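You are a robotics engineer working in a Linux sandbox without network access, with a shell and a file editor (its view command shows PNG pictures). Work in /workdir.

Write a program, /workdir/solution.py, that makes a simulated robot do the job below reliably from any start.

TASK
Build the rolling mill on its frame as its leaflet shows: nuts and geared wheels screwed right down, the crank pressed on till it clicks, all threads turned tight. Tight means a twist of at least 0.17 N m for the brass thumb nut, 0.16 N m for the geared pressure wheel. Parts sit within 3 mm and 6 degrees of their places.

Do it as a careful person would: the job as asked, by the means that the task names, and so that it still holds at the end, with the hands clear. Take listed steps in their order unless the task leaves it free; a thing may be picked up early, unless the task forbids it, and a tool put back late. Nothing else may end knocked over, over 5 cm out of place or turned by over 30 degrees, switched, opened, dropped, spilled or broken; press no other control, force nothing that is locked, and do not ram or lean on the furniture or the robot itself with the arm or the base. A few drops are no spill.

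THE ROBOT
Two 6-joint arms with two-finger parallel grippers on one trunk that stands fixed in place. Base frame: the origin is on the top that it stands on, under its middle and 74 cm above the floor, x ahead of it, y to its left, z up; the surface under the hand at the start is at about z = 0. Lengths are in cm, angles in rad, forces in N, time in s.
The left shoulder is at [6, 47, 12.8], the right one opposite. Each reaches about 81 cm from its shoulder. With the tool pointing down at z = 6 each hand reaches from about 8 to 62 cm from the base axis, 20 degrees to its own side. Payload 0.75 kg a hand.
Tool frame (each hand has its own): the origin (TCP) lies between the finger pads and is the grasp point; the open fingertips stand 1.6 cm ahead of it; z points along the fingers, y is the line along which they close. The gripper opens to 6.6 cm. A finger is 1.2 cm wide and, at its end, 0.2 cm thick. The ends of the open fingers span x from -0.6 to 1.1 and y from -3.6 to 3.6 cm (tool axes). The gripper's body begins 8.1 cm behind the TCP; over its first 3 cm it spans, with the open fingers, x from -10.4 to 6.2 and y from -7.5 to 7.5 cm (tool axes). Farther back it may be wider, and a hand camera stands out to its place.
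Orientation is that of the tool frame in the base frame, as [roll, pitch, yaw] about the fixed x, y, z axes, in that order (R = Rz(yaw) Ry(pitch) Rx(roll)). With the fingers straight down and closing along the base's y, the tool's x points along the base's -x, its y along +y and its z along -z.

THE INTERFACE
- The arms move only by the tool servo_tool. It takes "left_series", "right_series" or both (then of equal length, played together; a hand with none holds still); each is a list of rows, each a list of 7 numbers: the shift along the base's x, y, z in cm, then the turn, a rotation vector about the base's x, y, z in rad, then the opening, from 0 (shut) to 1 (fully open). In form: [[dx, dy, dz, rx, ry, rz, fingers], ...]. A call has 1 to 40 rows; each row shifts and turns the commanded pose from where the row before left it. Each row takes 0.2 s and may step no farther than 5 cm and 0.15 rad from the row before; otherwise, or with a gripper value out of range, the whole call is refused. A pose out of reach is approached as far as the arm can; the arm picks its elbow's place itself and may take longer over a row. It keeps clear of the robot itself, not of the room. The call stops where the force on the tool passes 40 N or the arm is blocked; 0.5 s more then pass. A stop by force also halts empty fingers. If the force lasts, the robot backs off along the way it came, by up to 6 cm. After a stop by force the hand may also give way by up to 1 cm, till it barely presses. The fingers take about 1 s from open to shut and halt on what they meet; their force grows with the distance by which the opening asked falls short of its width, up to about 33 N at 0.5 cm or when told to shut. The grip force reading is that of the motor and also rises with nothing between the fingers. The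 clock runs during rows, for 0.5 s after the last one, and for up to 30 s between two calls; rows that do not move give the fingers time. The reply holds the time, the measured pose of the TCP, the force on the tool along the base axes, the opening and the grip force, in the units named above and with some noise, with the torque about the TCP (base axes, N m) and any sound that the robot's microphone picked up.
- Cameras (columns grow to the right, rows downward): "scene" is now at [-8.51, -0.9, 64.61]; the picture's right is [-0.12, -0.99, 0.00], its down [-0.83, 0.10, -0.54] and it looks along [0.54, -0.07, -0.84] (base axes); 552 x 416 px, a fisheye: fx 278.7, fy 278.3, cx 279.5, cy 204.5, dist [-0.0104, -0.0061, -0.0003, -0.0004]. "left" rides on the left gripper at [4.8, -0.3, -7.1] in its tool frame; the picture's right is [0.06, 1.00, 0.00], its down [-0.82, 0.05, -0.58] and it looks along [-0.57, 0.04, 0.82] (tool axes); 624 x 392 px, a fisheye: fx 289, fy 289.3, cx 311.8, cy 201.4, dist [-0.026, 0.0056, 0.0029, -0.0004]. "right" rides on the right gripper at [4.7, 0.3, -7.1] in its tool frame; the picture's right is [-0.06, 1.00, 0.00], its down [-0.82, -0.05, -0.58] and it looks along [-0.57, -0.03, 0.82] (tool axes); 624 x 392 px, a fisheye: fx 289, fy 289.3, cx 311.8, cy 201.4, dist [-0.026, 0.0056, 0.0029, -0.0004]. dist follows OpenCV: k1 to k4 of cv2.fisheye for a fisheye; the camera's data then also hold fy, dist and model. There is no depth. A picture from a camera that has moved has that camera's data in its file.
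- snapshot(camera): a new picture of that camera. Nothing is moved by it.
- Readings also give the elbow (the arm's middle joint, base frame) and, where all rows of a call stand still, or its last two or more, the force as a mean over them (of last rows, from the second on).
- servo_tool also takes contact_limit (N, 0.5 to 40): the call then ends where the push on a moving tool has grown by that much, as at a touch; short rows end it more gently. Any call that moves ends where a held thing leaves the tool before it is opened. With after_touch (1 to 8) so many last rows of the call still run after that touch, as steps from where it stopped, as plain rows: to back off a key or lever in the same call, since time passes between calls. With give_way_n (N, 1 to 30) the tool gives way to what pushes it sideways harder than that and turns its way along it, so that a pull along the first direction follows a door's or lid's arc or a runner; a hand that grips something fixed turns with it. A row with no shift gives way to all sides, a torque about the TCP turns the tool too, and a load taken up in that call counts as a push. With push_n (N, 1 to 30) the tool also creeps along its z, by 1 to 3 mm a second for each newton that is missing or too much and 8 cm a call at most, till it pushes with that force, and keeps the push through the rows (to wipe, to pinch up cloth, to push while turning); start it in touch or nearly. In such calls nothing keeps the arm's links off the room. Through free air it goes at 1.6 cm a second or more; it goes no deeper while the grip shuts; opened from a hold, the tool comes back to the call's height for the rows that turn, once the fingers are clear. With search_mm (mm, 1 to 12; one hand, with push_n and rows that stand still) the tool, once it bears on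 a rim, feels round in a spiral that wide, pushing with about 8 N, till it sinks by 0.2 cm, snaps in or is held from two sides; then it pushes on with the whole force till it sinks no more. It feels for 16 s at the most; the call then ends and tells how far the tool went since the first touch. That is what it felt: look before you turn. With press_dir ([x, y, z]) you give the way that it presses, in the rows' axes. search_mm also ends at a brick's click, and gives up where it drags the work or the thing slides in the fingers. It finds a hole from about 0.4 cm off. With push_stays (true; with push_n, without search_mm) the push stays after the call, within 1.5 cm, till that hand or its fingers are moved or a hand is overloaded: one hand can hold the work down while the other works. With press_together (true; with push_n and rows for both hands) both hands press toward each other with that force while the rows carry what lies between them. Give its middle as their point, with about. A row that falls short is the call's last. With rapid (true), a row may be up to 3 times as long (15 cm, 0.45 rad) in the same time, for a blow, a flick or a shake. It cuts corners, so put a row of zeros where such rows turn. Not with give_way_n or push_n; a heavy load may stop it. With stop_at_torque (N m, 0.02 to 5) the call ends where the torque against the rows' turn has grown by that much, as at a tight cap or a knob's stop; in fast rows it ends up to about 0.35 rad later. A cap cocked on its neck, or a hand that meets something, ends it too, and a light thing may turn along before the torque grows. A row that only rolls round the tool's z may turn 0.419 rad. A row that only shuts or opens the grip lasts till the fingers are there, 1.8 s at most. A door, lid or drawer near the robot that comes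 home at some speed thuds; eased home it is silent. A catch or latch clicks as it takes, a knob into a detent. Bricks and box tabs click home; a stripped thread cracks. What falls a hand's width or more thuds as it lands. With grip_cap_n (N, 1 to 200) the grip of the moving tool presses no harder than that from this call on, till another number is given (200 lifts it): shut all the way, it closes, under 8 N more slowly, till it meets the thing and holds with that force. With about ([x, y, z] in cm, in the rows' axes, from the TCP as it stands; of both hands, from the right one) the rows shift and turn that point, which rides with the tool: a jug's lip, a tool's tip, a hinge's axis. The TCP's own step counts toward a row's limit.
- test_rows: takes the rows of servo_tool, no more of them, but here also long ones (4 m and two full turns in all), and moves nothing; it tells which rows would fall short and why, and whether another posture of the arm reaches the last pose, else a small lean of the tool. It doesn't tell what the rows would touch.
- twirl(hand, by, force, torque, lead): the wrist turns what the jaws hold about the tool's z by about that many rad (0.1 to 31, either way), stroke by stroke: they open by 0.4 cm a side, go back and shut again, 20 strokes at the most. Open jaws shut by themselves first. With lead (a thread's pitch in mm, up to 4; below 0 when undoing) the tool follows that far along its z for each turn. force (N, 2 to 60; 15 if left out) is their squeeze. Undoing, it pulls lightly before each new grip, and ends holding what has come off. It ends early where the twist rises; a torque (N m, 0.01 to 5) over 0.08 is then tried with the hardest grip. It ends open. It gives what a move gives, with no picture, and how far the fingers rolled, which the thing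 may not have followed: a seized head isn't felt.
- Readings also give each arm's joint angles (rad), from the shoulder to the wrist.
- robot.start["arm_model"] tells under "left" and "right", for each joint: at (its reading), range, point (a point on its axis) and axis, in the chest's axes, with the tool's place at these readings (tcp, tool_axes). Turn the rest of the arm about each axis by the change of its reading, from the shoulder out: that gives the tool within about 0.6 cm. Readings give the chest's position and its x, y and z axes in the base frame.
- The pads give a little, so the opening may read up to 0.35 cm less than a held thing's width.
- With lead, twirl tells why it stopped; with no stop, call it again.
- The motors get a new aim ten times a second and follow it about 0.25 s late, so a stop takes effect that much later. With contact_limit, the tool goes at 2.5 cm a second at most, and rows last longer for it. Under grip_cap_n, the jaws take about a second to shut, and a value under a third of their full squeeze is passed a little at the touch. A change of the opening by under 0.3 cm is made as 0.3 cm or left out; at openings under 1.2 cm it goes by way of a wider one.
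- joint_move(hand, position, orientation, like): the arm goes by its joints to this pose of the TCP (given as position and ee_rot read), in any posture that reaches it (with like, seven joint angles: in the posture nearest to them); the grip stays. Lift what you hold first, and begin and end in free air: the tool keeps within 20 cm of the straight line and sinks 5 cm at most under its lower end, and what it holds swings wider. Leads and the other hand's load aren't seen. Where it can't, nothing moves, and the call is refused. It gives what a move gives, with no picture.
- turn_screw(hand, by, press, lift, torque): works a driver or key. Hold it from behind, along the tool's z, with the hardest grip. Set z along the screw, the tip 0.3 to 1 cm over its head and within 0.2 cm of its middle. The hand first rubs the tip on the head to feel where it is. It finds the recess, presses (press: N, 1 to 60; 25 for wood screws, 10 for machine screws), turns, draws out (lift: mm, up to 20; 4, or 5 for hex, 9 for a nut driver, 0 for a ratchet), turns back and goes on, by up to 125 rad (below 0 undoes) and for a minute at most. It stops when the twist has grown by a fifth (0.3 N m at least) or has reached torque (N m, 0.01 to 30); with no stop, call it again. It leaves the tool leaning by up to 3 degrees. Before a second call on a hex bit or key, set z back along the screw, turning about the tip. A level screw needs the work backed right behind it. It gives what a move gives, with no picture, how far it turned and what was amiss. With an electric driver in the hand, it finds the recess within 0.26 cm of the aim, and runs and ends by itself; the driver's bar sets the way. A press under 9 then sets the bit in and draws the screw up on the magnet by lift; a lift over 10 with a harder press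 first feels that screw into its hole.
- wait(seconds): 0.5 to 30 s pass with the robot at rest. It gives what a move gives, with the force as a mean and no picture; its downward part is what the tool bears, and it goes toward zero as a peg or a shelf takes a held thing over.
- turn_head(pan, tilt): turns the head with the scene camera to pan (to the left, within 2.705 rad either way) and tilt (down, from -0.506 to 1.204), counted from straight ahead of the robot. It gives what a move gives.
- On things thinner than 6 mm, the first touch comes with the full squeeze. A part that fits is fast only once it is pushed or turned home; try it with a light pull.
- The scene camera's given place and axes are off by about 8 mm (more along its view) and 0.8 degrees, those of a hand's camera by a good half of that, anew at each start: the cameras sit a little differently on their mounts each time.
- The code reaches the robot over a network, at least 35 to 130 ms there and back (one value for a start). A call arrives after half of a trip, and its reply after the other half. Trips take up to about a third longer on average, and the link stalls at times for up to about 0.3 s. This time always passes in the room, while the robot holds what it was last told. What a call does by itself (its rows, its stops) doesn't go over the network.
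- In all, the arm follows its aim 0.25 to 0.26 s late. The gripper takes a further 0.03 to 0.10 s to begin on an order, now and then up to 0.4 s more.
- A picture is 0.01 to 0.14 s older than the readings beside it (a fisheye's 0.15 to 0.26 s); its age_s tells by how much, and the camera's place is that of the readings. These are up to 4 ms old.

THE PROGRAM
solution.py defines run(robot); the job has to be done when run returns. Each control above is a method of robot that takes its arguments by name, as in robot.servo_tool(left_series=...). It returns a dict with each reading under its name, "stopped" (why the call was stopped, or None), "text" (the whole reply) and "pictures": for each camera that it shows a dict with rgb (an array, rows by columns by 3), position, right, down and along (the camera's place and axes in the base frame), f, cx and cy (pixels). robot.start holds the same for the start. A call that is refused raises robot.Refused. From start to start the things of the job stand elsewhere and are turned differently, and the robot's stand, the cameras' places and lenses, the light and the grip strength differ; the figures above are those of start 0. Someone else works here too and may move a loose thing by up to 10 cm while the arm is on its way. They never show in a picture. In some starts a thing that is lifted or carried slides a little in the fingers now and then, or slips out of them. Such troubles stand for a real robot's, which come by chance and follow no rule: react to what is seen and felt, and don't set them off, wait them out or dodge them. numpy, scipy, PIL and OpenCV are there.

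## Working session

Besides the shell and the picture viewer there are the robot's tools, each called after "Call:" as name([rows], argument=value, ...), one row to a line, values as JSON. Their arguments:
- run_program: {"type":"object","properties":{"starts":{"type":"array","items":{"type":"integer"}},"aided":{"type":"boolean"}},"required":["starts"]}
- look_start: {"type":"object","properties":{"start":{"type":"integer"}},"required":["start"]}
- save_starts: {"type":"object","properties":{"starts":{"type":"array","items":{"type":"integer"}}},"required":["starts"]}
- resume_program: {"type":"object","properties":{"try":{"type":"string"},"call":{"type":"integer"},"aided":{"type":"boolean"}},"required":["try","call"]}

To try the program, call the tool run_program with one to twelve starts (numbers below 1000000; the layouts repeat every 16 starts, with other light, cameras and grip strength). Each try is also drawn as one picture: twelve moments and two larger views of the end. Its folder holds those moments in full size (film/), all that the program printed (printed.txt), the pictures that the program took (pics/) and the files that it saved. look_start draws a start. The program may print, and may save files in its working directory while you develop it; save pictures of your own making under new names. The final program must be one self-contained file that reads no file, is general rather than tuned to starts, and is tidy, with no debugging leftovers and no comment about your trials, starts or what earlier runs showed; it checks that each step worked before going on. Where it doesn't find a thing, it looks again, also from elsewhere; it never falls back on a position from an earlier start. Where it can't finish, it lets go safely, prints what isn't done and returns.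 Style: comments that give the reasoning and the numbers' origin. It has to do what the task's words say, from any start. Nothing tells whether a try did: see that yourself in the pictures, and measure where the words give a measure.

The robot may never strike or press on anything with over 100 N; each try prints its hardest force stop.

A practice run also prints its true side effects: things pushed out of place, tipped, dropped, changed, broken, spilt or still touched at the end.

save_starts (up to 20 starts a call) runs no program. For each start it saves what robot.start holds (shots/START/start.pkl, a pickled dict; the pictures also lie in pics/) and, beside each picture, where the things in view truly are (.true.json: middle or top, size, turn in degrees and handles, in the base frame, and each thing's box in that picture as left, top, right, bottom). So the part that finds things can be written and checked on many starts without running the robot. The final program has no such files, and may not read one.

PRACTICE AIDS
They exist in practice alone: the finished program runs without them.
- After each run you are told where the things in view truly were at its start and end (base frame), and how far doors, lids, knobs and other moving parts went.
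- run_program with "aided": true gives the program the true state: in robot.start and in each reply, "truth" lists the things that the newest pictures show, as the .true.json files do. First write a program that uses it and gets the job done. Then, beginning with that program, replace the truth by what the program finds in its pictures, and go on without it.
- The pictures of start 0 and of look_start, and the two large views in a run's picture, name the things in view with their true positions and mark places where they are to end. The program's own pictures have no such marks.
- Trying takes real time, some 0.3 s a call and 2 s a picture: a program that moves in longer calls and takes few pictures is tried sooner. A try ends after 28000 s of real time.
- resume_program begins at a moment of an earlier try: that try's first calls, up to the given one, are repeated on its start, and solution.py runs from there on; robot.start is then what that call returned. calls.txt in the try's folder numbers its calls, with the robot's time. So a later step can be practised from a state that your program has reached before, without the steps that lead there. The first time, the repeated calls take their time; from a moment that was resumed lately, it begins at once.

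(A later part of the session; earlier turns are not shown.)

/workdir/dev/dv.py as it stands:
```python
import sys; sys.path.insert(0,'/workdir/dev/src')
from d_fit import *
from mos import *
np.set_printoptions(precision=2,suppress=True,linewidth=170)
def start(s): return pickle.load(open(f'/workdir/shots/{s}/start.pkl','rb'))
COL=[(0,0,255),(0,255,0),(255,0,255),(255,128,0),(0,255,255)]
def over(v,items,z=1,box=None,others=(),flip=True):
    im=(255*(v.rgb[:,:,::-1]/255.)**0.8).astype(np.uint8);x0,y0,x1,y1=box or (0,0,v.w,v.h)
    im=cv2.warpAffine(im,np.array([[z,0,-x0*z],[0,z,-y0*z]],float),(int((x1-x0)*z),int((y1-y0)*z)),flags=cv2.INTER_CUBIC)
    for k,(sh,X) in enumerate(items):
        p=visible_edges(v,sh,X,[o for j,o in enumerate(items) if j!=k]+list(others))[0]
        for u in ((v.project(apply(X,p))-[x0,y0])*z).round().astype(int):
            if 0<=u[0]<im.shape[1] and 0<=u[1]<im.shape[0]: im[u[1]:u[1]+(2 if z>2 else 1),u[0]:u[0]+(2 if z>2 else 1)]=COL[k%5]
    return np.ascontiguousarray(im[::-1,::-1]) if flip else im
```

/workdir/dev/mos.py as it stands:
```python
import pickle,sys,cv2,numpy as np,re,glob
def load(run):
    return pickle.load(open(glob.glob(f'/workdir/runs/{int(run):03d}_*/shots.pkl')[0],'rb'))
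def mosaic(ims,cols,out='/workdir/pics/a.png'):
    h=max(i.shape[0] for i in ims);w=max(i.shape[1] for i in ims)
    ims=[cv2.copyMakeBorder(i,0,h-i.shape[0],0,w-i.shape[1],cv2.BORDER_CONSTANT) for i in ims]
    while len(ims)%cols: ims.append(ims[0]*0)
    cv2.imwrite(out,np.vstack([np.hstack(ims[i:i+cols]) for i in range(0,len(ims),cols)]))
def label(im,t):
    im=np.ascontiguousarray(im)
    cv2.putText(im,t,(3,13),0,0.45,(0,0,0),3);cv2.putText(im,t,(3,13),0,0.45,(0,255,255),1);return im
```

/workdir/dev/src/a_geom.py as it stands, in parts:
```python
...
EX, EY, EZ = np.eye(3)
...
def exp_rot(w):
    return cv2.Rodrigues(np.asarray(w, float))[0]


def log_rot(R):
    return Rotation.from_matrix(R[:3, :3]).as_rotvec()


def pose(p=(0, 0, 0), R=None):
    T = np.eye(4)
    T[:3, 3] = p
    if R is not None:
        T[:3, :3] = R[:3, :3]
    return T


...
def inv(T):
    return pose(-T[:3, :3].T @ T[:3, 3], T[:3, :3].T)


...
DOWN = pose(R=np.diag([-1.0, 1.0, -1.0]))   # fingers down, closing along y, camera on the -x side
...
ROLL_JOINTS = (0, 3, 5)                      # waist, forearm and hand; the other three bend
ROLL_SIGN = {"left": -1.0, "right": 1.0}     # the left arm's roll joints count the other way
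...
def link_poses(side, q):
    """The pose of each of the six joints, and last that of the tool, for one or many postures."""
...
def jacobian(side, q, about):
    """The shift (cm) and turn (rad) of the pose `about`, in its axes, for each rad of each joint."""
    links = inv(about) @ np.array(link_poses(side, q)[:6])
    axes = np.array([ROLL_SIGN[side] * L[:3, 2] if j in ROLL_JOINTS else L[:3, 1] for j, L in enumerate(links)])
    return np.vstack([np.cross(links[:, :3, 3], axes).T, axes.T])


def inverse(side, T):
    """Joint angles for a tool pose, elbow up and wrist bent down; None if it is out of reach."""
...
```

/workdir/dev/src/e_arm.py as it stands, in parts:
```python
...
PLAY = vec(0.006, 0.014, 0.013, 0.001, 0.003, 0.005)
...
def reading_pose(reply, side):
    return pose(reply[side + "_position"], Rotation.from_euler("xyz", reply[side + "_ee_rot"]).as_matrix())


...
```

Call:
run_program(starts=[0,3,4,14], aided=true)

```text
start 0: the program ran to its end; ended at 96 s after 68 calls; force stops 0; side effects: none; picture: runs/007_start0/film.png
truly, at the start (base frame, cm): bronze bearing saddle middle [6.3, 12.7, 1.2], turned -110.0 degrees; bronze bearing saddle middle [56.0, 28.7, 1.2], turned -128.0 degrees; long drive roll middle [20.3, 29.7, 2.8], turned -8.0 degrees; white bearing spacer middle [40.0, 34.7, 1.8], turned 79.0 degrees; white bearing spacer middle [42.7, 26.2, 1.8], turned 136.0 degrees; short top roll middle [27.0, 29.8, 2.8], turned -8.0 degrees; black bearing shoe middle [34.4, -15.0, 1.2], turned 113.0 degrees; black bearing shoe middle [35.0, 17.3, 1.2], turned -120.0 degrees; mill bridge middle [45.2, 6.8, 2.4], turned 79.0 degrees; pinion tee handle middle [47.4, -13.8, 6.5], turned 88.0 degrees; gear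 guard middle [14.4, 6.4, 6.7], turned 83.0 degrees; feed guide middle [11.7, -4.5, 4.8], turned -103.0 degrees; brass thumb nut middle [27.3, -13.1, 0.7], turned -122.0 degrees; geared pressure wheel middle [42.8, -4.5, 3.0], turned -173.0 degrees; brass thumb nut middle [18.5, -6.8, 0.7], turned 69.0 degrees; geared pressure wheel middle [55.1, -23.8, 3.0], turned 93.0 degrees
truly, at the end (base frame, cm): bronze bearing saddle middle [6.3, 12.7, 1.2], turned -110.0 degrees; bronze bearing saddle middle [56.0, 28.7, 1.2], turned -128.0 degrees; long drive roll middle [20.3, 29.7, 2.8], turned -8.0 degrees; white bearing spacer middle [40.0, 34.7, 1.8], turned 79.0 degrees; white bearing spacer middle [42.7, 26.2, 1.8], turned 136.0 degrees; short top roll middle [27.0, 29.8, 2.8], turned -8.0 degrees; black bearing shoe middle [34.4, -15.0, 1.2], turned 113.0 degrees; black bearing shoe middle [35.0, 17.3, 1.2], turned -120.0 degrees; mill bridge middle [45.2, 6.8, 2.4], turned 79.0 degrees; pinion tee handle middle [47.4, -13.8, 6.5], turned 88.0 degrees; gear guard middle [14.4, 6.4, 6.7], turned 83.0 degrees; feed guide middle [11.7, -4.5, 4.8], turned -103.0 degrees; brass thumb nut middle [27.3, -13.1, 0.7], turned -122.0 degrees; geared pressure wheel middle [42.8, -4.5, 3.0], turned -173.0 degrees; brass thumb nut middle [18.5, -6.8, 0.7], turned 69.0 degrees; geared pressure wheel middle [55.1, -23.8, 3.0], turned 93.0 degrees
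sim 96.3 real 115 cpu 2 calls 69 pics 15 at 09:41:06

start 3: the program ran to its end; ended at 98 s after 68 calls; force stops 0; side effects: none; picture: runs/007_start3/film.png
truly, at the start (base frame, cm): bronze bearing saddle middle [43.2, 2.0, 1.2], turned -74.0 degrees; bronze bearing saddle middle [26.3, 13.8, 1.2], turned -95.0 degrees; long drive roll middle [10.8, 7.1, 2.8], turned 27.0 degrees; white bearing spacer middle [26.9, 23.7, 1.8], turned -7.0 degrees; white bearing spacer middle [40.1, -4.2, 1.8], turned -155.0 degrees; short top roll middle [16.2, 10.9, 2.8], turned 27.0 degrees; black bearing shoe middle [9.2, 22.7, 1.2], turned -120.0 degrees; black bearing shoe middle [36.4, 14.9, 1.2], turned 117.0 degrees; mill bridge middle [29.6, -24.9, 2.4], turned -87.0 degrees; pinion tee handle middle [45.5, -27.7, 6.5], turned 95.0 degrees; gear guard middle [10.5, -7.9, 6.7], turned 173.0 degrees; feed guide middle [11.2, -29.5, 4.8], turned 140.0 degrees; brass thumb nut middle [19.2, -15.3, 0.7], turned 116.0 degrees; geared pressure wheel middle [44.3, -12.4, 3.0], turned 118.0 degrees; brass thumb nut middle [23.2, -33.3, 0.7], turned 76.0 degrees; geared pressure wheel middle [46.1, -34.7, 3.5], turned 95.0 degrees
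truly, at the end (base frame, cm): bronze bearing saddle middle [43.2, 2.0, 1.2], turned -74.0 degrees; bronze bearing saddle middle [26.3, 13.8, 1.2], turned -95.0 degrees; long drive roll middle [10.8, 7.1, 2.8], turned 27.0 degrees; white bearing spacer middle [26.9, 23.7, 1.8], turned -7.0 degrees; white bearing spacer middle [40.1, -4.2, 1.8], turned -155.0 degrees; short top roll middle [16.2, 10.9, 2.8], turned 27.0 degrees; black bearing shoe middle [9.2, 22.7, 1.2], turned -120.0 degrees; black bearing shoe middle [36.4, 14.9, 1.2], turned 117.0 degrees; mill bridge middle [29.6, -24.9, 2.4], turned -87.0 degrees; pinion tee handle middle [45.5, -27.7, 6.5], turned 95.0 degrees; gear guard middle [10.5, -7.9, 6.7], turned 173.0 degrees; feed guide middle [11.2, -29.5, 4.8], turned 140.0 degrees; brass thumb nut middle [19.2, -15.3, 0.7], turned 116.0 degrees; geared pressure wheel middle [44.3, -12.4, 3.0], turned 118.0 degrees; brass thumb nut middle [23.2, -33.3, 0.7], turned 76.0 degrees; geared pressure wheel middle [46.1, -34.7, 3.5], turned 95.0 degrees
sim 97.4 real 115 cpu 2 calls 69 pics 15 at 09:41:07

start 4: the program ran to its end; ended at 98 s after 68 calls; force stops 0; side effects: none; picture: runs/007_start4/film.png
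truly, at the start (base frame, cm): bronze bearing saddle middle [43.7, 10.8, 1.2], turned 76.0 degrees; bronze bearing saddle middle [46.9, 20.0, 1.2], turned 143.0 degrees; long drive roll middle [32.0, 36.8, 2.8], turned -17.0 degrees; white bearing spacer middle [44.0, 49.7, 1.8], turned 116.0 degrees; white bearing spacer middle [21.7, 36.6, 1.8], turned -27.0 degrees; short top roll middle [38.6, 35.7, 2.8], turned -17.0 degrees; black bearing shoe middle [19.3, 14.6, 1.2], turned -41.0 degrees; black bearing shoe middle [32.6, -0.8, 1.2], turned -122.0 degrees; mill bridge middle [24.6, -14.6, 2.4], turned 154.0 degrees; pinion tee handle middle [46.5, -7.5, 6.5], turned 90.0 degrees; gear guard middle [58.9, -20.3, 6.7], turned -12.0 degrees; feed guide middle [7.4, -15.0, 4.8], turned -176.0 degrees; brass thumb nut middle [17.7, 8.4, 0.7], turned 48.0 degrees; geared pressure wheel middle [44.9, 3.6, 3.0], turned 14.0 degrees; brass thumb nut middle [13.5, 3.5, 0.7], turned -41.0 degrees; geared pressure wheel middle [54.1, -11.2, 3.0], turned -93.0 degrees
truly, at the end (base frame, cm): bronze bearing saddle middle [43.7, 10.8, 1.2], turned 76.0 degrees; bronze bearing saddle middle [46.9, 20.0, 1.2], turned 143.0 degrees; long drive roll middle [32.0, 36.8, 2.8], turned -17.0 degrees; white bearing spacer middle [44.0, 49.7, 1.8], turned 116.0 degrees; white bearing spacer middle [21.7, 36.6, 1.8], turned -27.0 degrees; short top roll middle [38.6, 35.7, 2.8], turned -17.0 degrees; black bearing shoe middle [19.3, 14.6, 1.2], turned -41.0 degrees; black bearing shoe middle [32.6, -0.8, 1.2], turned -122.0 degrees; mill bridge middle [24.6, -14.6, 2.4], turned 154.0 degrees; pinion tee handle middle [46.5, -7.5, 6.5], turned 90.0 degrees; gear guard middle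 [58.9, -20.3, 6.7], turned -12.0 degrees; feed guide middle [7.4, -15.0, 4.8], turned -176.0 degrees; brass thumb nut middle [17.7, 8.4, 0.7], turned 48.0 degrees; geared pressure wheel middle [44.9, 3.6, 3.0], turned 14.0 degrees; brass thumb nut middle [13.5, 3.5, 0.7], turned -41.0 degrees; geared pressure wheel middle [54.1, -11.2, 3.0], turned -93.0 degrees
sim 97.6 real 114 cpu 2 calls 69 pics 15 at 09:41:03

start 14: the program ran to its end; ended at 94 s after 68 calls; force stops 0; side effects: none; picture: runs/007_start14/film.png
truly, at the start (base frame, cm): bronze bearing saddle middle [47.5, 26.6, 1.2], turned -69.0 degrees; bronze bearing saddle middle [56.7, 51.8, 1.2], turned -78.0 degrees; long drive roll middle [23.6, 50.3, 2.8], turned -8.0 degrees; white bearing spacer middle [40.2, 50.8, 1.8], turned -24.0 degrees; white bearing spacer middle [41.1, 31.8, 1.8], turned 166.0 degrees; short top roll middle [30.2, 50.3, 2.8], turned -8.0 degrees; black bearing shoe middle [43.2, 43.0, 1.2], turned -152.0 degrees; black bearing shoe middle [3.4, 32.6, 1.2], turned -115.0 degrees; mill bridge middle [4.7, 20.0, 2.4], turned -66.0 degrees; pinion tee handle middle [46.7, -0.3, 6.5], turned 91.0 degrees; gear guard middle [37.7, 4.8, 6.7], turned -161.0 degrees; feed guide middle [25.2, -4.8, 4.8], turned 152.0 degrees; brass thumb nut middle [16.3, 19.5, 0.7], turned 22.0 degrees; geared pressure wheel middle [44.6, 15.3, 3.0], turned 132.0 degrees; brass thumb nut middle [19.1, 7.9, 0.7], turned 53.0 degrees; geared pressure wheel middle [50.4, -8.5, 3.0], turned -78.0 degrees
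truly, at the end (base frame, cm): bronze bearing saddle middle [47.5, 26.6, 1.2], turned -69.0 degrees; bronze bearing saddle middle [56.7, 51.8, 1.2], turned -78.0 degrees; long drive roll middle [23.6, 50.3, 2.8], turned -8.0 degrees; white bearing spacer middle [40.2, 50.8, 1.8], turned -24.0 degrees; white bearing spacer middle [41.1, 31.8, 1.8], turned 166.0 degrees; short top roll middle [30.2, 50.3, 2.8], turned -8.0 degrees; black bearing shoe middle [43.2, 43.0, 1.2], turned -152.0 degrees; black bearing shoe middle [3.4, 32.6, 1.2], turned -115.0 degrees; mill bridge middle [4.7, 20.0, 2.4], turned -66.0 degrees; pinion tee handle middle [46.7, -0.3, 6.5], turned 91.0 degrees; gear guard middle [37.7, 4.8, 6.7], turned -161.0 degrees; feed guide middle [25.2, -4.8, 4.8], turned 152.0 degrees; brass thumb nut middle [16.3, 19.5, 0.7], turned 22.0 degrees; geared pressure wheel middle [44.6, 15.3, 3.0], turned 132.0 degrees; brass thumb nut middle [19.1, 7.9, 0.7], turned 53.0 degrees; geared pressure wheel middle [50.4, -8.5, 3.0], turned -78.0 degrees
sim 94.0 real 111 cpu 2 calls 69 pics 15 at 09:41:04
```

```bash
cat /workdir/runs/007_*/log.txt
```

```text
go right [-13.06  -3.43  -4.37  14.24  13.46  -5.43] [-0.18 -0.24  0.21]
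go left [ -1.06 -10.64   7.56   4.06   0.7   -4.1 ] [-0.16  0.24  0.12]
#3 snap left t=5.6
go left [-10.11  35.11 -38.46  23.    31.41  -3.34] [ 0.35 -0.2  -0.31]
#5 snap left t=8.4
go left [  0.82 -12.98  19.62   1.36  -6.99   5.14] [-0.32  0.13 -0.05]
#7 snap left t=10.5
go left [ 19.52   2.05 -14.46 -35.2   19.07  24.74] [-0.09 -0.04  0.38]
#9 snap left t=12.9
go left [-9.24 17.39 -6.88 14.94  9.78 -4.43] [ 0.19 -0.02 -0.53]
#11 snap left t=15.7
go left [ -6.05  -4.74 -18.76  13.39  18.64  -6.05] [-0.14  0.04  0.73]
#13 snap left t=18.0
go left [ 9.9  -5.28  1.46 -4.18 -1.39 10.42] [-0.14 -0.13  0.08]
#15 snap left t=20.2
go left [  0.14  27.84 -20.82 -13.95  26.57  -3.32] [ 0.29  0.05 -0.56]
fine left [-0.19  0.11 -0.37] [-0.05 -0.04 -0.4 ] [-0.04 -0.03 -0.4 ] [ 0.12 -0.01 -0.41] [ 0.21 -0.15 -1.  ]
go left [-6.22 -6.04  2.26  5.25  2.4  -9.93] [-0.05  0.2   0.16]
fine left [-0.03  0.04 -0.22] [-0.03  0.03 -0.28] [ 0.05 -0.04 -0.28] [ 0.05 -0.02 -0.27] [ 0.18 -0.14 -1.02]
go left [  5.84  -2.8  -15.96 -14.06   6.79   8.18] [ 0.08 -0.08  0.59]
fine left [ 0.1  -0.04 -0.49] [-0.07  0.1  -0.45] [-0.03  0.08 -0.48] [-0.08 -0.12 -0.47] [-0.01 -0.27 -0.93]
go left [-15.94   1.49 -17.74  20.32  28.12  -9.2 ] [-0.25  0.25  0.47]
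go right [  4.69  19.3   -3.7  -10.84  -3.47  -2.91] [ 0.17  0.35 -0.63]
#36 snap right t=52.3
go right [-14.91  24.13 -41.39  20.38  41.19   0.45] [ 0.15 -0.22  0.13]
#38 snap right t=55.1
go right [ 4.04 -5.55 19.26  2.32 -7.9   3.32] [-0.31  0.07 -0.33]
#40 snap right t=57.2
go right [ 20.24 -11.41  -5.07 -40.31  15.32  27.98] [-0.23 -0.18  0.62]
#42 snap right t=59.6
go right [-12.28  18.1  -15.87  11.99   5.07  -3.66] [ 0.51  0.1  -0.33]
#44 snap right t=61.9
go right [-10.71   1.52 -19.73  23.    27.42  -7.72] [-0.18 -0.11  0.57]
#46 snap right t=64.6
go right [ 12.97  -5.56   0.17 -10.92  -1.78   8.83] [-0.13  0.1   0.14]
#48 snap right t=66.8
go right [  7.61  31.97 -29.17 -18.03  27.69   6.67] [ 0.19  0.22 -0.49]
fine right [-0.25 -0.06 -0.33] [ 0.01  0.09 -0.41] [ 0.05 -0.06 -0.41] [ 0.08  0.12 -0.43] [ 0.22  0.05 -1.33]
go right [-12.45  -6.28   2.22   4.29   7.07  -9.13] [ 0.02 -0.46  0.17]
fine right [-0.04  0.02 -0.2 ] [ 0.    0.01 -0.18] [ 0.02  0.04 -0.17] [-0.03 -0.   -0.15] [ 0.16  0.15 -0.76]
go right [ 10.15   4.57 -11.67 -16.28   6.83  -0.25] [-0.03  0.14  0.17]
fine right [ 0.12  0.18 -0.21] [ 0.06 -0.02 -0.18] [ 0.05 -0.05 -0.17] [-0.02  0.06 -0.15] [ 0.05  0.26 -0.56]
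go right [-17.01   5.19 -16.43  16.59  26.14  -5.91] [-0.11 -0.25  0.34]
#68 snap scene t=96.3
go right [ 4.44 10.11 -5.    0.76  4.07 -2.47] [ 0.04  0.21 -0.11]
go left [  7.08 -13.53   7.77  -3.01   4.95   6.68] [-0.37  0.13 -0.  ]
#3 snap left t=5.7
go left [ -3.44  24.76 -16.22  12.91  14.69   0.09] [ 0.32 -0.09 -0.44]
#5 snap left t=8.5
go left [ 0.19  9.85 -9.05  5.62  3.59  1.54] [ 0.16 -0.15 -0.13]
#7 snap left t=10.7
go left [ -0.49 -28.3   -2.54 -14.21   8.65  18.64] [-0.45  0.25  0.56]
#9 snap left t=13.1
go left [ -7.09  20.31 -10.69  11.94   9.08  -4.72] [ 0.27 -0.1  -0.25]
#11 snap left t=15.1
go left [-13.66 -15.44  -0.87  12.54   6.44 -15.4 ] [-0.32  0.03  0.34]
#13 snap left t=17.3
go left [  3.78  18.96 -11.64  -0.7   -0.7    6.25] [ 0.45  0.16 -0.16]
#15 snap left t=19.5
go left [  9.02  42.72 -46.91  -2.45  38.67  -0.13] [-0.02 -0.58 -0.43]
fine left [-0.09  0.43 -0.45] [ 0.04 -0.08 -0.46] [-0.08  0.06 -0.42] [ 0.04 -0.13 -0.43] [ 0.11 -0.23 -0.72]
go left [-5.62 -6.42 -0.27 10.36  6.86 -7.38] [-0.16  0.13  0.25]
fine left [-0.15  0.   -0.45] [ 0.04  0.03 -0.45] [ 0.01  0.02 -0.43] [ 0.    0.02 -0.41] [ 0.18 -0.16 -0.93]
go left [  5.7    6.72 -23.95 -10.72  14.57   4.36] [ 0.06 -0.19  0.45]
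fine left [ 0.04  0.16 -0.83] [ 0.    0.05 -0.95] [ 0.01  0.02 -0.96] [ 0.01  0.04 -1.  ] [ 0.    0.09 -1.72]
go left [-11.77  -2.46  -2.98  12.01  19.17  -4.12] [-0.25  0.32  0.15]
go right [ 1.05  9.17 10.4   0.46 -2.97  6.31] [ 0.01  0.15 -0.74]
#36 snap right t=52.1
go right [  7.84   3.29   3.29 -16.24   4.13   1.46] [-0.09 -0.02 -0.21]
#38 snap right t=54.5
go right [-13.89  -6.55  11.64  24.78   3.79 -22.45] [ 0.16 -0.49 -0.23]
#40 snap right t=56.9
go right [ 5.07  8.14 -6.99 -6.51 -1.31  4.56] [-0.14  0.28 -0.12]
#42 snap right t=58.9
go right [-10.33  -2.97 -17.07  18.63  12.22  -7.04] [ 0.22 -0.08  0.8 ]
#44 snap right t=61.1
go right [ -0.08   5.73 -11.54  10.58   3.7    4.46] [-0.11  0.24  0.13]
#46 snap right t=63.3
go right [-6.37  1.99 -8.17  0.21 10.61 -3.57] [ 0.18 -0.22  0.15]
#48 snap right t=65.1
go right [  7.09   7.42   1.06 -14.05  15.75   1.11] [-0.16 -0.19 -0.34]
fine right [-0.22  0.52 -0.07] [-0.09  0.08 -0.01] [-0.01 -0.03  0.1 ] [0.03 0.04 0.28] [ 0.18  0.28 -0.13]
go right [ -3.83  -2.19 -12.27   3.32   5.98   1.1 ] [ 0.1  -0.02  0.45]
fine right [-0.03  0.09 -0.36] [-0.02 -0.03 -0.38] [-0.02 -0.03 -0.36] [ 0.06  0.03 -0.33] [ 0.21  0.12 -0.81]
go right [  6.31   8.88 -12.1   -9.71   6.15  10.18] [0.01 0.2  0.01]
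fine right [ 0.03  0.12 -0.19] [-0.08 -0.13 -0.18] [-0.02  0.02 -0.2 ] [-0.06 -0.12 -0.19] [-0.01  0.01 -0.97]
go right [-17.29   3.64 -18.31  15.83  26.42  -9.69] [-0.11 -0.28  0.43]
#68 snap scene t=94.0
go right [-13.61  -2.75  -3.87  13.96  12.18  -3.76] [-0.14 -0.23  0.18]
go left [-1.08  0.4   6.63  3.47  1.51 -4.48] [-0.06  0.1  -0.24]
#3 snap left t=5.4
go left [-15.2   13.11 -20.38  30.36  30.7   -7.71] [-0.05  0.09  0.08]
#5 snap left t=8.3
go left [-1.81  7.2   5.01  2.77  2.47  3.94] [-0.03  0.06 -0.53]
#7 snap left t=10.4
go left [ 15.86   2.21 -11.77 -41.26  17.24  16.89] [-0.01  0.02  0.31]
#9 snap left t=12.9
go left [ -5.28  11.96 -13.84  17.66  11.37  -4.97] [ 0.04 -0.18 -0.11]
#11 snap left t=15.0
go left [-11.53   9.47 -39.61  19.72  30.67  -6.58] [ 0.13 -0.05  0.83]
#13 snap left t=17.9
go left [ 10.4   -6.12 -19.58 -11.52   1.21   8.58] [ 0.07 -0.18  0.78]
#15 snap left t=20.1
go left [  9.78  29.66 -25.39 -21.5   29.52   5.35] [ 0.1  -0.13 -0.5 ]
fine left [-0.06  0.06 -0.21] [-0.06  0.05 -0.23] [-0.08  0.08 -0.23] [ 0.06 -0.11 -0.21] [ 0.23 -0.25 -0.99]
go left [-3.82 -6.25  0.54  6.92  9.42 -4.37] [-0.21  0.17  0.22]
fine left [ 0.02 -0.02 -0.44] [ 0.04  0.11 -0.44] [-0.02 -0.06 -0.44] [-0.02  0.04 -0.44] [ 0.1  -0.04 -1.04]
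go left [  8.85  -7.57 -13.29 -17.2    7.46   2.82] [-0.01  0.01  0.7 ]
fine left [ 0.19 -0.11 -0.34] [-0.01  0.   -0.33] [-0.06 -0.04 -0.36] [ 0.04  0.04 -0.37] [ 0.01 -0.06 -0.85]
go left [-12.45   5.49 -18.9   14.96  23.92  -7.94] [-0.11  0.14  0.4 ]
go right [10.2  15.95  5.1  -7.26 -3.94  1.54] [-0.04  0.29 -0.64]
#36 snap right t=52.5
go right [-18.56  29.76 -45.56  27.99  38.53   1.66] [ 0.35 -0.09  0.17]
#38 snap right t=55.4
go right [ 3.78 -0.03  5.19  1.25 -9.79 -3.04] [-0.    0.24 -0.14]
#40 snap right t=57.7
go right [ 15.96 -16.9   -4.35 -24.71  26.31  19.72] [-0.38 -0.43  0.48]
#42 snap right t=60.2
go right [ -6.6   21.48 -12.34  12.45   5.35   5.54] [ 0.31  0.22 -0.45]
#44 snap right t=62.9
go right [ -9.89 -10.63  -6.95  10.44  17.06  -9.44] [-0.25 -0.27  0.51]
#46 snap right t=65.1
go right [ 2.58 -5.77  3.46  3.02  1.72  2.65] [-0.19  0.1   0.04]
#48 snap right t=67.4
go right [  2.97  43.96 -43.03 -10.84  31.41  -6.64] [ 0.39  0.42 -0.6 ]
fine right [-0.34 -0.12 -0.29] [ 0.09 -0.07 -0.36] [ 0.07 -0.05 -0.42] [-0.1  -0.02 -0.46] [-0.11 -0.05 -1.04]
go right [-14.08   2.01  -1.14  10.24   8.84  -7.49] [ 0.09 -0.34 -0.04]
fine right [-0.11  0.05 -0.41] [ 0.02 -0.   -0.4 ] [ 0.01 -0.   -0.4 ] [ 0.   -0.02 -0.4 ] [ 0.04  0.   -0.84]
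go right [  7.55  18.49 -16.11  -9.26  18.86   1.36] [-0.07  0.15 -0.25]
fine right [ 0.04  0.1  -0.76] [-0.06 -0.05 -0.95] [-0.05 -0.04 -1.06] [-0.04 -0.05 -1.15] [-0.07 -0.1  -1.84]
go right [-22.38   1.38 -14.45  20.07  24.39 -16.  ] [-0.11 -0.34  0.38]
#68 snap scene t=97.4
go right [3.81 5.65 6.06 0.67 0.2  5.2 ] [-0.04  0.11 -0.31]
go left [  4.3  -11.    10.55   4.04  -1.24   4.09] [-0.32  0.12 -0.07]
#3 snap left t=5.5
go left [-10.29  23.86 -25.99  14.87  22.54  -8.56] [ 0.3   0.04 -0.11]
#5 snap left t=8.6
go left [-2.77 14.35 -7.36  7.53 -0.59  3.18] [ 0.27 -0.15 -0.41]
#7 snap left t=10.8
go left [ 51.05  -8.07 -21.2  -58.47  32.78  65.96] [-0.48  0.05  0.72]
#9 snap left t=13.7
go left [ -7.15  23.7  -13.71  11.29  12.4   -3.63] [ 0.27 -0.15 -0.4 ]
#11 snap left t=16.3
go left [-23.58  -9.66 -13.3   18.67  18.13 -22.64] [-0.15  0.27  0.64]
#13 snap left t=18.6
go left [ 3.03 10.28  6.72 -0.78 -6.24 -0.89] [ 0.18 -0.03 -0.43]
#15 snap left t=20.9
go left [  6.08  29.42 -25.49  -5.6   30.46   2.91] [-0.04 -0.2  -0.49]
fine left [ 0.01  0.06 -0.39] [-0.09  0.12 -0.19] [ 0.06 -0.14 -0.19] [ 0.06 -0.13 -0.18] [ 0.17 -0.28 -1.18]
go left [-9.91  0.06 -0.05  8.83  0.28 -4.35] [0.12 0.16 0.  ]
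fine left [-0.1  -0.2  -0.26] [-0.06  0.12 -0.05] [ 0.06 -0.02  0.04] [ 0.09 -0.01  0.06] [ 0.22 -0.16 -0.58]
go left [  7.79   3.34 -20.11 -13.62   8.69   2.4 ] [ 0.04 -0.21  0.47]
fine left [ 0.02 -0.03 -0.47] [-0.01 -0.07 -0.46] [-0.04  0.04 -0.46] [-0.   -0.02 -0.45] [-0.02 -0.03 -0.96]
go left [-18.49   8.56 -21.09  21.5   24.63  -7.8 ] [-0.04  0.11  0.39]
go right [ 6.05  5.84 12.58 -9.15 -5.2   5.31] [-0.09  0.05 -0.65]
#36 snap right t=53.8
go right [-15.75   4.71 -15.9   22.84  22.6   -4.12] [ 0.06 -0.28  0.28]
#38 snap right t=56.3
go right [  0.16   9.16  15.54   7.95  -9.04 -10.08] [-0.11  0.09 -0.95]
#40 snap right t=58.3
go right [  8.35   8.2  -24.76 -31.79  27.64   2.78] [ 0.18 -0.02  0.41]
#42 snap right t=60.8
go right [ -5.72  11.23 -22.29  13.34  16.87   7.61] [0.11 0.13 0.16]
#44 snap right t=62.8
go right [ -8.72  11.11 -33.27  29.33  22.94  -8.13] [-0.1   0.2   0.54]
#46 snap right t=65.5
go right [ 0.47 -8.37  1.62 -9.07  6.35  2.98] [-0.07 -0.32  0.22]
#48 snap right t=67.7
go right [  8.98  32.79 -30.99 -19.6   30.53   2.41] [ 0.15  0.22 -0.47]
fine right [-0.2  -0.04 -0.38] [-0.09  0.01 -0.42] [ 0.13 -0.03 -0.51] [ 0.07 -0.07 -0.52] [-0.02 -0.16 -1.49]
go right [-10.92  -9.99   7.91  10.39   8.45  -9.91] [-0.22 -0.42  0.14]
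fine right [ 0.02  0.01 -0.26] [ 0.07 -0.08 -0.28] [-0.02 -0.06 -0.27] [ 0.09  0.09 -0.22] [ 0.24  0.29 -0.81]
go right [ 12.89  -4.54 -15.34 -10.57   5.25  11.59] [-0.25  0.2   0.64]
fine right [ 0.26  0.1  -0.29] [-0.01  0.   -0.29] [-0.02 -0.04 -0.28] [-0.03 -0.04 -0.27] [ 0.02  0.14 -0.95]
go right [-25.38   9.48 -33.96  24.09  34.8  -15.18] [ 0.   -0.24  0.73]
#68 snap scene t=97.6
```

```bash
cd /workdir/dev; sed -i 's/^from d_fit import \*/import glob,os,importlib\nglobals().update({k:v for k,v in vars(importlib.import_module(os.path.basename(sorted(glob.glob("\/workdir\/dev\/src\/[a-z]_*.py"))[-1])[:-3])).items() if not k.startswith("__")})/' dv.py; cat >> dv.py <<'E'
def rec(run,st):
    d=pickle.load(open(f'/workdir/runs/{int(run):03d}_start{st}/rec.pkl','rb'))
    return d
def pic(r,c=None):
    p=r['pictures'][c or list(r['pictures'])[0]]
    return {**p,'rgb':cv2.imdecode(p['rgb'],1)}
def unpack(r): return {**r,'pictures':{c:pic(r,c) for c in r['pictures']}}
E
cat > t13.py <<'E'
from dv import *
D=[]
for st in (0,3,4,14):
    C=rec(7,st)['calls']
    for side in('left','right'):
        T=reading_pose(C[0][2],side);qp=inverse(side,T);play=np.zeros(6)
        for name,kw,r in C[1:]:
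            if side+'_series' not in kw: continue
            path=[]
            for row in kw[side+'_series']:
                T=pose(T[:3,3]+row[:3],exp_rot(row[3:6])@T[:3,:3]);path.append(inverse(side,T))
            q=np.delete(r[side+'_joint angles'],2)
            D.append(dict(st=st,side=side,T=T,q=q,path=path,M=reading_pose(r,side),n=len(path),t=r['time_s']))
pickle.dump(D,open('sag.pkl','wb'))
for d in D[:27]:
    print(d['n'],d['t'],d['q'],((d['q']-d['path'][-1])*1000).round(0),d['M'][:3,3]-d['T'][:3,3],(1000*log_rot(d['M']@inv(d['T']))).round(0))
E
python t13.py
```

```text
6 5.6 [ 1.13 -0.09  1.57 -0.16  1.52  0.87] [-6.  4. -5.  5.  6.  1.] [0.16 0.02 0.03] [0. 5. 9.]
11 8.4 [ 0.43  0.23  1.12  0.02  1.82 -0.69] [ -8.  15. -21.  23.  33.  -4.] [-0.19 -0.03  0.  ] [-10.  34.  -2.]
7 10.5 [ 0.56  0.17  1.28  0.19  1.5  -0.81] [-20.  30. -28.  23.  38.  -5.] [ 0.32  0.24 -0.45] [ 3. 43.  6.]
9 12.9 [ 1.12 -0.26  1.87 -0.12  1.05  0.2 ] [-14.   9. -16.  25.  14. -31.] [ 0.12 -0.07  0.08] [ 4. 16. -9.]
11 15.7 [ 0.81  0.24  1.27  0.22  1.5  -0.93] [-3.  7. -5. 17. 33. -4.] [-0.44  0.2  -0.19] [12. 35. -7.]
8 18.0 [ 0.82 -0.19  1.62  0.1   1.68 -1.34] [-15.  31. -38.  14.  42.  -2.] [ 0.28 -0.07  0.29] [15. 34.  8.]
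8 20.2 [ 0.34 -0.37  1.78  0.08  1.7  -1.21] [ -3.  24. -34.  16.  37. -12.] [ 0.07 -0.26  0.44] [ -5.  29. -12.]
16 24.0 [ 0.97  0.26  1.19 -0.01  1.73  0.97] [ -8. -13.  19.   2.  -3.  -7.] [0.01 0.49 0.04] [-0.  2.  0.]
5 25.6 [ 1.    0.29  1.2  -0.    1.66  1.  ] [ -5. -10.  -1.  -2.   3.  -0.] [0.13 0.23 0.45] [-5. -6.  4.]
2 26.6 [ 1.    0.29  1.2  -0.    1.65  0.99] [ 1. -0.  6.  4.  2.  7.] [-0.19  0.05 -0.21] [7. 7. 6.]
2 27.5 [ 1.    0.29  1.2  -0.01  1.65  0.99] [ 1. -0.  6.  5. -0. -3.] [-0.21 -0.03 -0.18] [ 2.  6. -4.]
2 28.5 [ 1.    0.29  1.2  -0.01  1.65  1.  ] [ 1. -0.  5.  0. -5. -3.] [-0.07 -0.03 -0.19] [ 1.  1. -3.]
5 30.1 [ 1.    0.3   1.21 -0.01  1.65  1.  ] [  1. -14.   6.   1.  -4.   2.] [-0.17  0.06  0.45] [-10.  -5.   2.]
8 32.2 [0.65 0.06 1.44 0.01 1.64 0.64] [ 3.  7. -4.  4.  4. -3.] [-0.03 -0.17 -0.14] [ 0.  8. -4.]
6 34.0 [0.69 0.11 1.45 0.   1.59 0.69] [ -9. -18.   0.   8.   5. -12.] [-0.02  0.35  0.71] [-13.  -3.  -1.]
2 34.9 [0.69 0.11 1.45 0.   1.59 0.69] [-3. -2. 11.  6.  7. -0.] [-0.24  0.29 -0.22] [ 6. 16.  5.]
2 35.9 [0.69 0.11 1.45 0.   1.58 0.69] [-5. -3.  8.  7.  7. -6.] [-0.2   0.24 -0.16] [ 2. 14. -1.]
2 36.9 [0.69 0.11 1.45 0.   1.58 0.69] [ -5.  -4.  10.   6.  -1. -12.] [-0.11  0.19 -0.15] [-0.  7. -7.]
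5 38.4 [0.69 0.13 1.45 0.   1.58 0.69] [ -3. -14.  10.   7.   2.  -7.] [-0.23  0.26  0.24] [-6.  1. -2.]
9 40.8 [ 1.22  0.12  1.34 -0.01  1.67  1.22] [-2.  3. 11. -3.  1. -1.] [ 0.13  0.2  -0.51] [16.  3.  2.]
6 42.5 [ 1.23  0.2   1.34 -0.01  1.61  1.23] [ -2. -15.  19.  -8.  -1.  -0.] [0.09 0.56 0.03] [ 7. -7.  2.]
2 43.5 [1.23 0.2  1.34 0.   1.62 1.23] [ 3. -1.  6. -7.  1.  4.] [-0.02  0.12 -0.13] [ 7. -6.  1.]
2 44.5 [ 1.23  0.2   1.34 -0.    1.62  1.23] [ 3. -1.  7. -7.  3.  4.] [-0.06  0.21 -0.2 ] [12. -4.  2.]
2 45.4 [1.23 0.2  1.34 0.   1.61 1.23] [ 3. -1.  6. -2. -0.  4.] [-0.11  0.07 -0.16] [ 6. -1.  1.]
5 47.0 [1.23 0.21 1.34 0.   1.6  1.23] [  2. -19.   7.  -3.  -5.   4.] [-0.11  0.19  0.56] [-13.  -9.   2.]
11 49.7 [ 0.74 -0.31  1.53  0.02  1.93 -0.04] [ -8.   9. -25.  20.  23.  -3.] [-0.12 -0.08  0.49] [-9. 17. -0.]
10 3.8 [ 0.74 -0.32  1.55  0.01  1.92 -0.04] [ -6.  12. -19.  14.  10.  -2.] [0.05 0.21 0.24] [ 7. 12. -2.]
```

```bash
cd /workdir/dev; cat > t14.py <<'E'
from dv import *
from scipy.optimize import least_squares
D=pickle.load(open('sag.pkl','rb'))
keys=sorted({(d['st'],d['side']) for d in D})
def feats(side,q):
    L=link_poses(side,q);s=ROLL_SIGN[side]
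    ax=[s*l[:3,2] if j in ROLL_JOINTS else l[:3,1] for j,l in enumerate(L[:6])]
    def tq(p,n): return np.array([np.cross(p-L[j][:3,3],-EZ)@ax[j] if j<n else 0 for j in range(6)])/100
    return np.array([tq(L[2][:3,3],2),tq(L[3][:3,3],3),tq(L[6][:3,3],6),tq(L[6][:3,3]-10*L[6][:3,0],6)-tq(L[6][:3,3],6)])
rows=[]
for k in keys:
    qp=None;pl=np.zeros(6)
    for d in [d for d in D if (d['st'],d['side'])==k]:
        for q in d['path']:
            if qp is not None: pl=np.clip(pl+(q-qp)/PLAY,-1,1)
            qp=q
        d['pl']=pl.copy();d['f']=feats(d['side'],d['q']);d['k']=keys.index(k)
        J=jacobian(d['side'],d['path'][-1],pose(d['T'][:3,3]));B=np.eye(6);B[3:,3:]=d['T'][:3,:3];d['G']=np.linalg.solve(J,B)
# linear model
A=[];b=[];W=[];I=[]
for d in D:
    for j in range(6):
        r=np.zeros(len(keys)*12+24);r[d['k']*12:d['k']*12+6]=d['G'][j];r[d['k']*12+6+j]=-d['pl'][j];r[len(keys)*12+4*j:][:4]=d['f'][:,j]
        w=1 if abs(d['pl'][j])>.99 and d['n']>5 else .05
        A.append(r*w);b.append((d['q'][j]-d['path'][-1][j])*w);W.append(w);I.append(j)
A=np.array(A);b=np.array(b);W=np.array(W);I=np.array(I)
reg=np.eye(A.shape[1])*1e-4;reg[-24:,-24:]=np.eye(24)*.03
x=np.linalg.lstsq(np.vstack([A,reg]),np.r_[b,np.zeros(len(reg))],rcond=None)[0]
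for i,k in enumerate(keys):
    M=reading_pose(rec(7,k[0])['calls'][0][2],k[1]);print(k,x[12*i:12*i+3],1000*x[12*i+3:12*i+6],1000*log_rot(inv(M)@DOWN),'play',1000*x[12*i+6:12*i+12])
print(x[-24:].reshape(6,4)*1000)
r=A@x-b
print([round(1000*r[(I==j)&(W==1)].std(),1) for j in range(6)])
E
python t14.py
```

```text
(0, 'left') [-0.15  0.1   0.86] [ 18.81 -10.81   1.31] [ 18.63 -11.95  -5.7 ] play [ 7.03 10.08  9.26  0.42  1.65  3.9 ]
(0, 'right') [-0.06 -0.08  0.66] [-13.73 -12.12  -0.73] [-13.62 -13.98   3.69] play [5.01 9.67 8.86 1.55 2.32 5.18]
(3, 'left') [-0.1   0.13  0.96] [ 18.07 -11.72   1.06] [ 18.63 -11.95  -5.7 ] play [ 6.89 10.27  9.33  0.85  1.77  5.52]
(3, 'right') [-0.07 -0.09  0.6 ] [-13.59 -11.36   1.66] [-13.62 -10.96   5.67] play [4.63 8.06 7.4  1.5  1.41 6.7 ]
(4, 'left') [-0.09  0.02  0.62] [ 10.03 -12.98   1.64] [ 11.6  -13.99  -1.67] play [ 4.17 10.31 10.18  2.45  1.38  3.15]
(4, 'right') [-0.16 -0.07  0.44] [ -2.49 -11.58  -0.87] [ -0.4  -17.    -0.59] play [5.62 9.47 8.8  2.38 0.15 5.36]
(14, 'left') [-0.13  0.02  0.42] [  0.21 -11.85  -1.08] [  5.6  -14.    -0.63] play [5.61 7.98 7.01 2.16 1.21 4.62]
(14, 'right') [-0.03 -0.02  0.41] [  2.29 -14.54  -0.57] [  0.55 -16.     5.59] play [4.72 9.53 8.4  2.89 2.36 5.34]
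[[ -0.    -0.     0.    -0.  ]
 [  9.35  26.06  13.72 -16.87]
 [  0.    18.5   10.2   22.73]
 [  0.    -0.    47.72   3.1 ]
 [ -0.     0.    18.75  -3.48]
 [  0.     0.     0.    22.76]]
[np.float64(2.0), np.float64(2.7), np.float64(3.4), np.float64(2.0), np.float64(2.6), np.float64(2.6)]
```

```bash
cd /workdir/dev; cat >> t14.py <<'E'
K=len(keys)
G=np.array([d['G'] for d in D]);F=np.array([d['f'] for d in D]);PL=np.array([d['pl'] for d in D]);kk=np.array([d['k'] for d in D]);Y=np.array([d['q']-d['path'][-1] for d in D]);N=np.array([d['n'] for d in D])
R0=np.array([log_rot(inv(reading_pose(rec(7,k[0])['calls'][0][2],k[1]))@DOWN) for k in keys])
Wt=np.where((abs(PL)>.99)&(N[:,None]>4),1,.03)
def model(x):
    c=x[:6];m=np.r_[x[6:8],1,x[8]];a=x[9:15];bb=x[15];per=x[16:].reshape(K,5)
    sag=np.einsum('nfj,f->nj',F,m)*c*(1+per[kk,3:4])
    off=np.einsum('nij,nj->ni',G,np.hstack([per[kk,:3],R0[kk]]))
    return off,sag,(a+bb*abs(sag))*(1+per[kk,4:5])
def res(x):
    off,sag,pl=model(x);per=x[16:].reshape(K,5)
    return np.r_[((off+sag-pl*PL-Y)*Wt).ravel()/.002,per[:,3]/.15,per[:,4]/.2]
x=least_squares(res,np.r_[0,.013,.01,.047,.019,.1,.7,1.9,.2,PLAY,0,np.zeros(K*5)],loss='soft_l1').x
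print(x[:6]*1000,x[6:9],x[9:15]*1000,x[15]);print(x[16:].reshape(K,5))
off,sag,pl=model(x);r=(off+sag-pl*PL-Y)
print([round(1000*r[Wt[:,j]==1,j].std(),1) for j in range(6)])
lead=(off+sag-Y)*1000
for i in list(range(8,13))+list(range(14,19))+list(range(20,25))+list(range(61,66)): print(N[i],'lead',lead[i].round(0),'dcmd',((D[i]['path'][-1]-D[i-1]['path'][-1])*1000).round(0),'dq',((D[i]['q']-D[i-1]['q'])*1000).round(0),'sag',(sag[i]*1000).round(0),D[i]['M'][:3,3]-D[i-1]['M'][:3,3])
E
python t14.py | tail -30
```

```text
[1901.91   16.86   14.28   49.55   28.68  982.04] [0.76 1.2  0.33] [5.05 4.63 5.6  1.01 1.56 4.49] 0.31515743304419547
[[-0.05  0.16  0.83 -0.05  0.03]
 [ 0.01 -0.1   0.66 -0.02 -0.  ]
 [-0.01  0.18  0.95 -0.01  0.03]
 [-0.04 -0.12  0.57 -0.05 -0.05]
 [-0.06  0.03  0.6   0.07  0.04]
 [-0.12 -0.09  0.55  0.15 -0.02]
 [-0.14 -0.07  0.41 -0.   -0.02]
 [ 0.02 -0.04  0.42 -0.07 -0.  ]]
[np.float64(3.0), np.float64(2.7), np.float64(3.7), np.float64(2.7), np.float64(3.5), np.float64(3.3)]
5 lead [ 4.  6. 14.  3. -6.  5.] dcmd [ 25.  28.  33.  16. -69.  29.] dq [ 28.  31.  13.  12. -63.  35.] sag [ 0. 18.  9.  1.  0. -0.] [-0.46 -1.94 -1.81]
2 lead [-2. -3.  6. -2. -6. -2.] dcmd [ -6. -10.  -6.  -7. -10. -14.] dq [  0.   0.   1.  -1. -10.  -7.] sag [ 0. 18.  9.  1.  0. -0.] [ 0.14 -0.15 -0.03]
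2 lead [-2. -3.  6. -4. -4.  7.] dcmd [-0.  0.  1. -3.  3. 10.] dq [ 0.  0.  0. -2.  0.  0.] sag [ 0. 18.  9.  1.  0. -0.] [0.01 0.01 0.  ]
2 lead [-2. -3.  7.  1.  1.  7.] dcmd [ 0. -0.  0. -2. -0.  2.] dq [ 0.  0.  0. -7. -5.  3.] sag [ 0. 18.  9.  1.  0. -0.] [ 0.16  0.02 -0.01]
5 lead [-2. 10.  7.  0. -1.  2.] dcmd [-0. 27.  1. -1. -3. -5.] dq [ 0. 13.  2.  0. -2.  0.] sag [ 0. 18.  9.  1.  0. -1.] [ 0.09 -0.14 -0.59]
6 lead [ 4. 14.  7. -1. -3. 12.] dcmd [ 58.  75.  11.  -7. -57.  60.] dq [ 46.  50.  16.  -3. -56.  51.] sag [ 0. 15.  9.  1.  1. -0.] [ 0.04 -2.16 -2.38]
2 lead [-2. -2. -4.  2. -6.  0.] dcmd [ -6. -14. -11.   3.  -3. -11.] dq [0. 2. 0. 0. 0. 0.] sag [ 0. 15.  9.  1.  1. -0.] [ 0.   -0.01 -0.06]
2 lead [-0. -1. -2.  1. -5.  6.] dcmd [ 0.  1.  0. -1. -2. -1.] dq [-2.  0. -2.  0. -3. -7.] sag [ 0. 15.  9.  1.  1. -0.] [ 0.08 -0.07  0.  ]
2 lead [-0.  0. -3.  2.  3. 13.] dcmd [-0.  1. -1.  1.  8. 10.] dq [0. 0. 0. 0. 0. 3.] sag [ 0. 15.  9.  1.  1. -0.] [0.   0.02 0.01]
5 lead [-2. 10. -2.  1. -1.  7.] dcmd [-0. 29.  0. -1. -3. -5.] dq [ 2. 19.  0.  0.  0.  0.] sag [ 0. 16.  9.  1.  1. -0.] [ 0.13 -0.12 -0.75]
6 lead [ 5. 11. -9.  5. -1.  8.] dcmd [ 11.  92.  -4.  14. -57.   8.] dq [ 11.  73.   4.   9. -58.   9.] sag [ 0. 16.  9.  2.  0. -0.] [ 0.04 -1.96 -3.08]
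2 lead [-1. -3.  3.  4. -2.  3.] dcmd [ -5. -14.  13.   4.  10.  -4.] dq [ 0.  0.  0.  5. 11.  0.] sag [ 0. 16.  9.  1.  0. -1.] [-0.17  0.14  0.04]
2 lead [-1. -3.  2.  3. -4.  3.] dcmd [ 0. -0. -1. -2. -6.  0.] dq [ 0.  0.  0. -2. -4.  0.] sag [ 0. 16.  9.  1.  0. -0.] [ 0.04 -0.02 -0.03]
2 lead [-0. -3.  4. -1. -1.  4.] dcmd [ 0. -0.  1.  1. -4.  0.] dq [ 0.  0.  0.  5. -7.  0.] sag [ 0. 16.  9.  1.  0. -0.] [-0.05 -0.2   0.01]
5 lead [-0. 14.  4. -0.  3.  4.] dcmd [ 0. 29. -1.  1. -0. -0.] dq [ 0. 11.  0.  0. -5.  0.] sag [ 0. 16.  9.  1.  0. -0.] [ 0.07 -0.15 -0.46]
5 lead [ 4. 12.  8.  1.  1.  8.] dcmd [ 16.  25.  39.  23. -78.  21.] dq [ 16.  22.  23.  23. -79.  21.] sag [ 0. 18. 10.  1.  1. -0.] [-0.17 -1.81 -1.71]
2 lead [-2. -1.  5. -2. -1.  3.] dcmd [ -6. -14.  -2.  -3.  -4.  -5.] dq [ 0.  0.  0.  0. -2.  0.] sag [ 0. 18. 10.  1.  1.  0.] [ 0.   -0.01 -0.02]
2 lead [-2. -1.  6. -3. -8.  3.] dcmd [ 0. -0.  1. -1. -4.  0.] dq [0. 0. 0. 0. 4. 0.] sag [ 0. 18. 10.  1.  0. -0.] [-0.02  0.03  0.  ]
2 lead [-1. -0.  5. -4. -2.  3.] dcmd [ 0.  1. -1. -1. -6.  0.] dq [  0.   0.   0.   0. -12.   0.] sag [ 0. 18. 10.  1.  1.  0.] [ 0.14 -0.19  0.02]
5 lead [-2. 10.  4.  1.  1.  3.] dcmd [-0. 27. -0.  1. -3.  0.] dq [ 0. 16.  3. -4. -7.  0.] sag [ 0. 19. 10.  1.  0. -0.] [ 0.17 -0.14 -0.78]
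```

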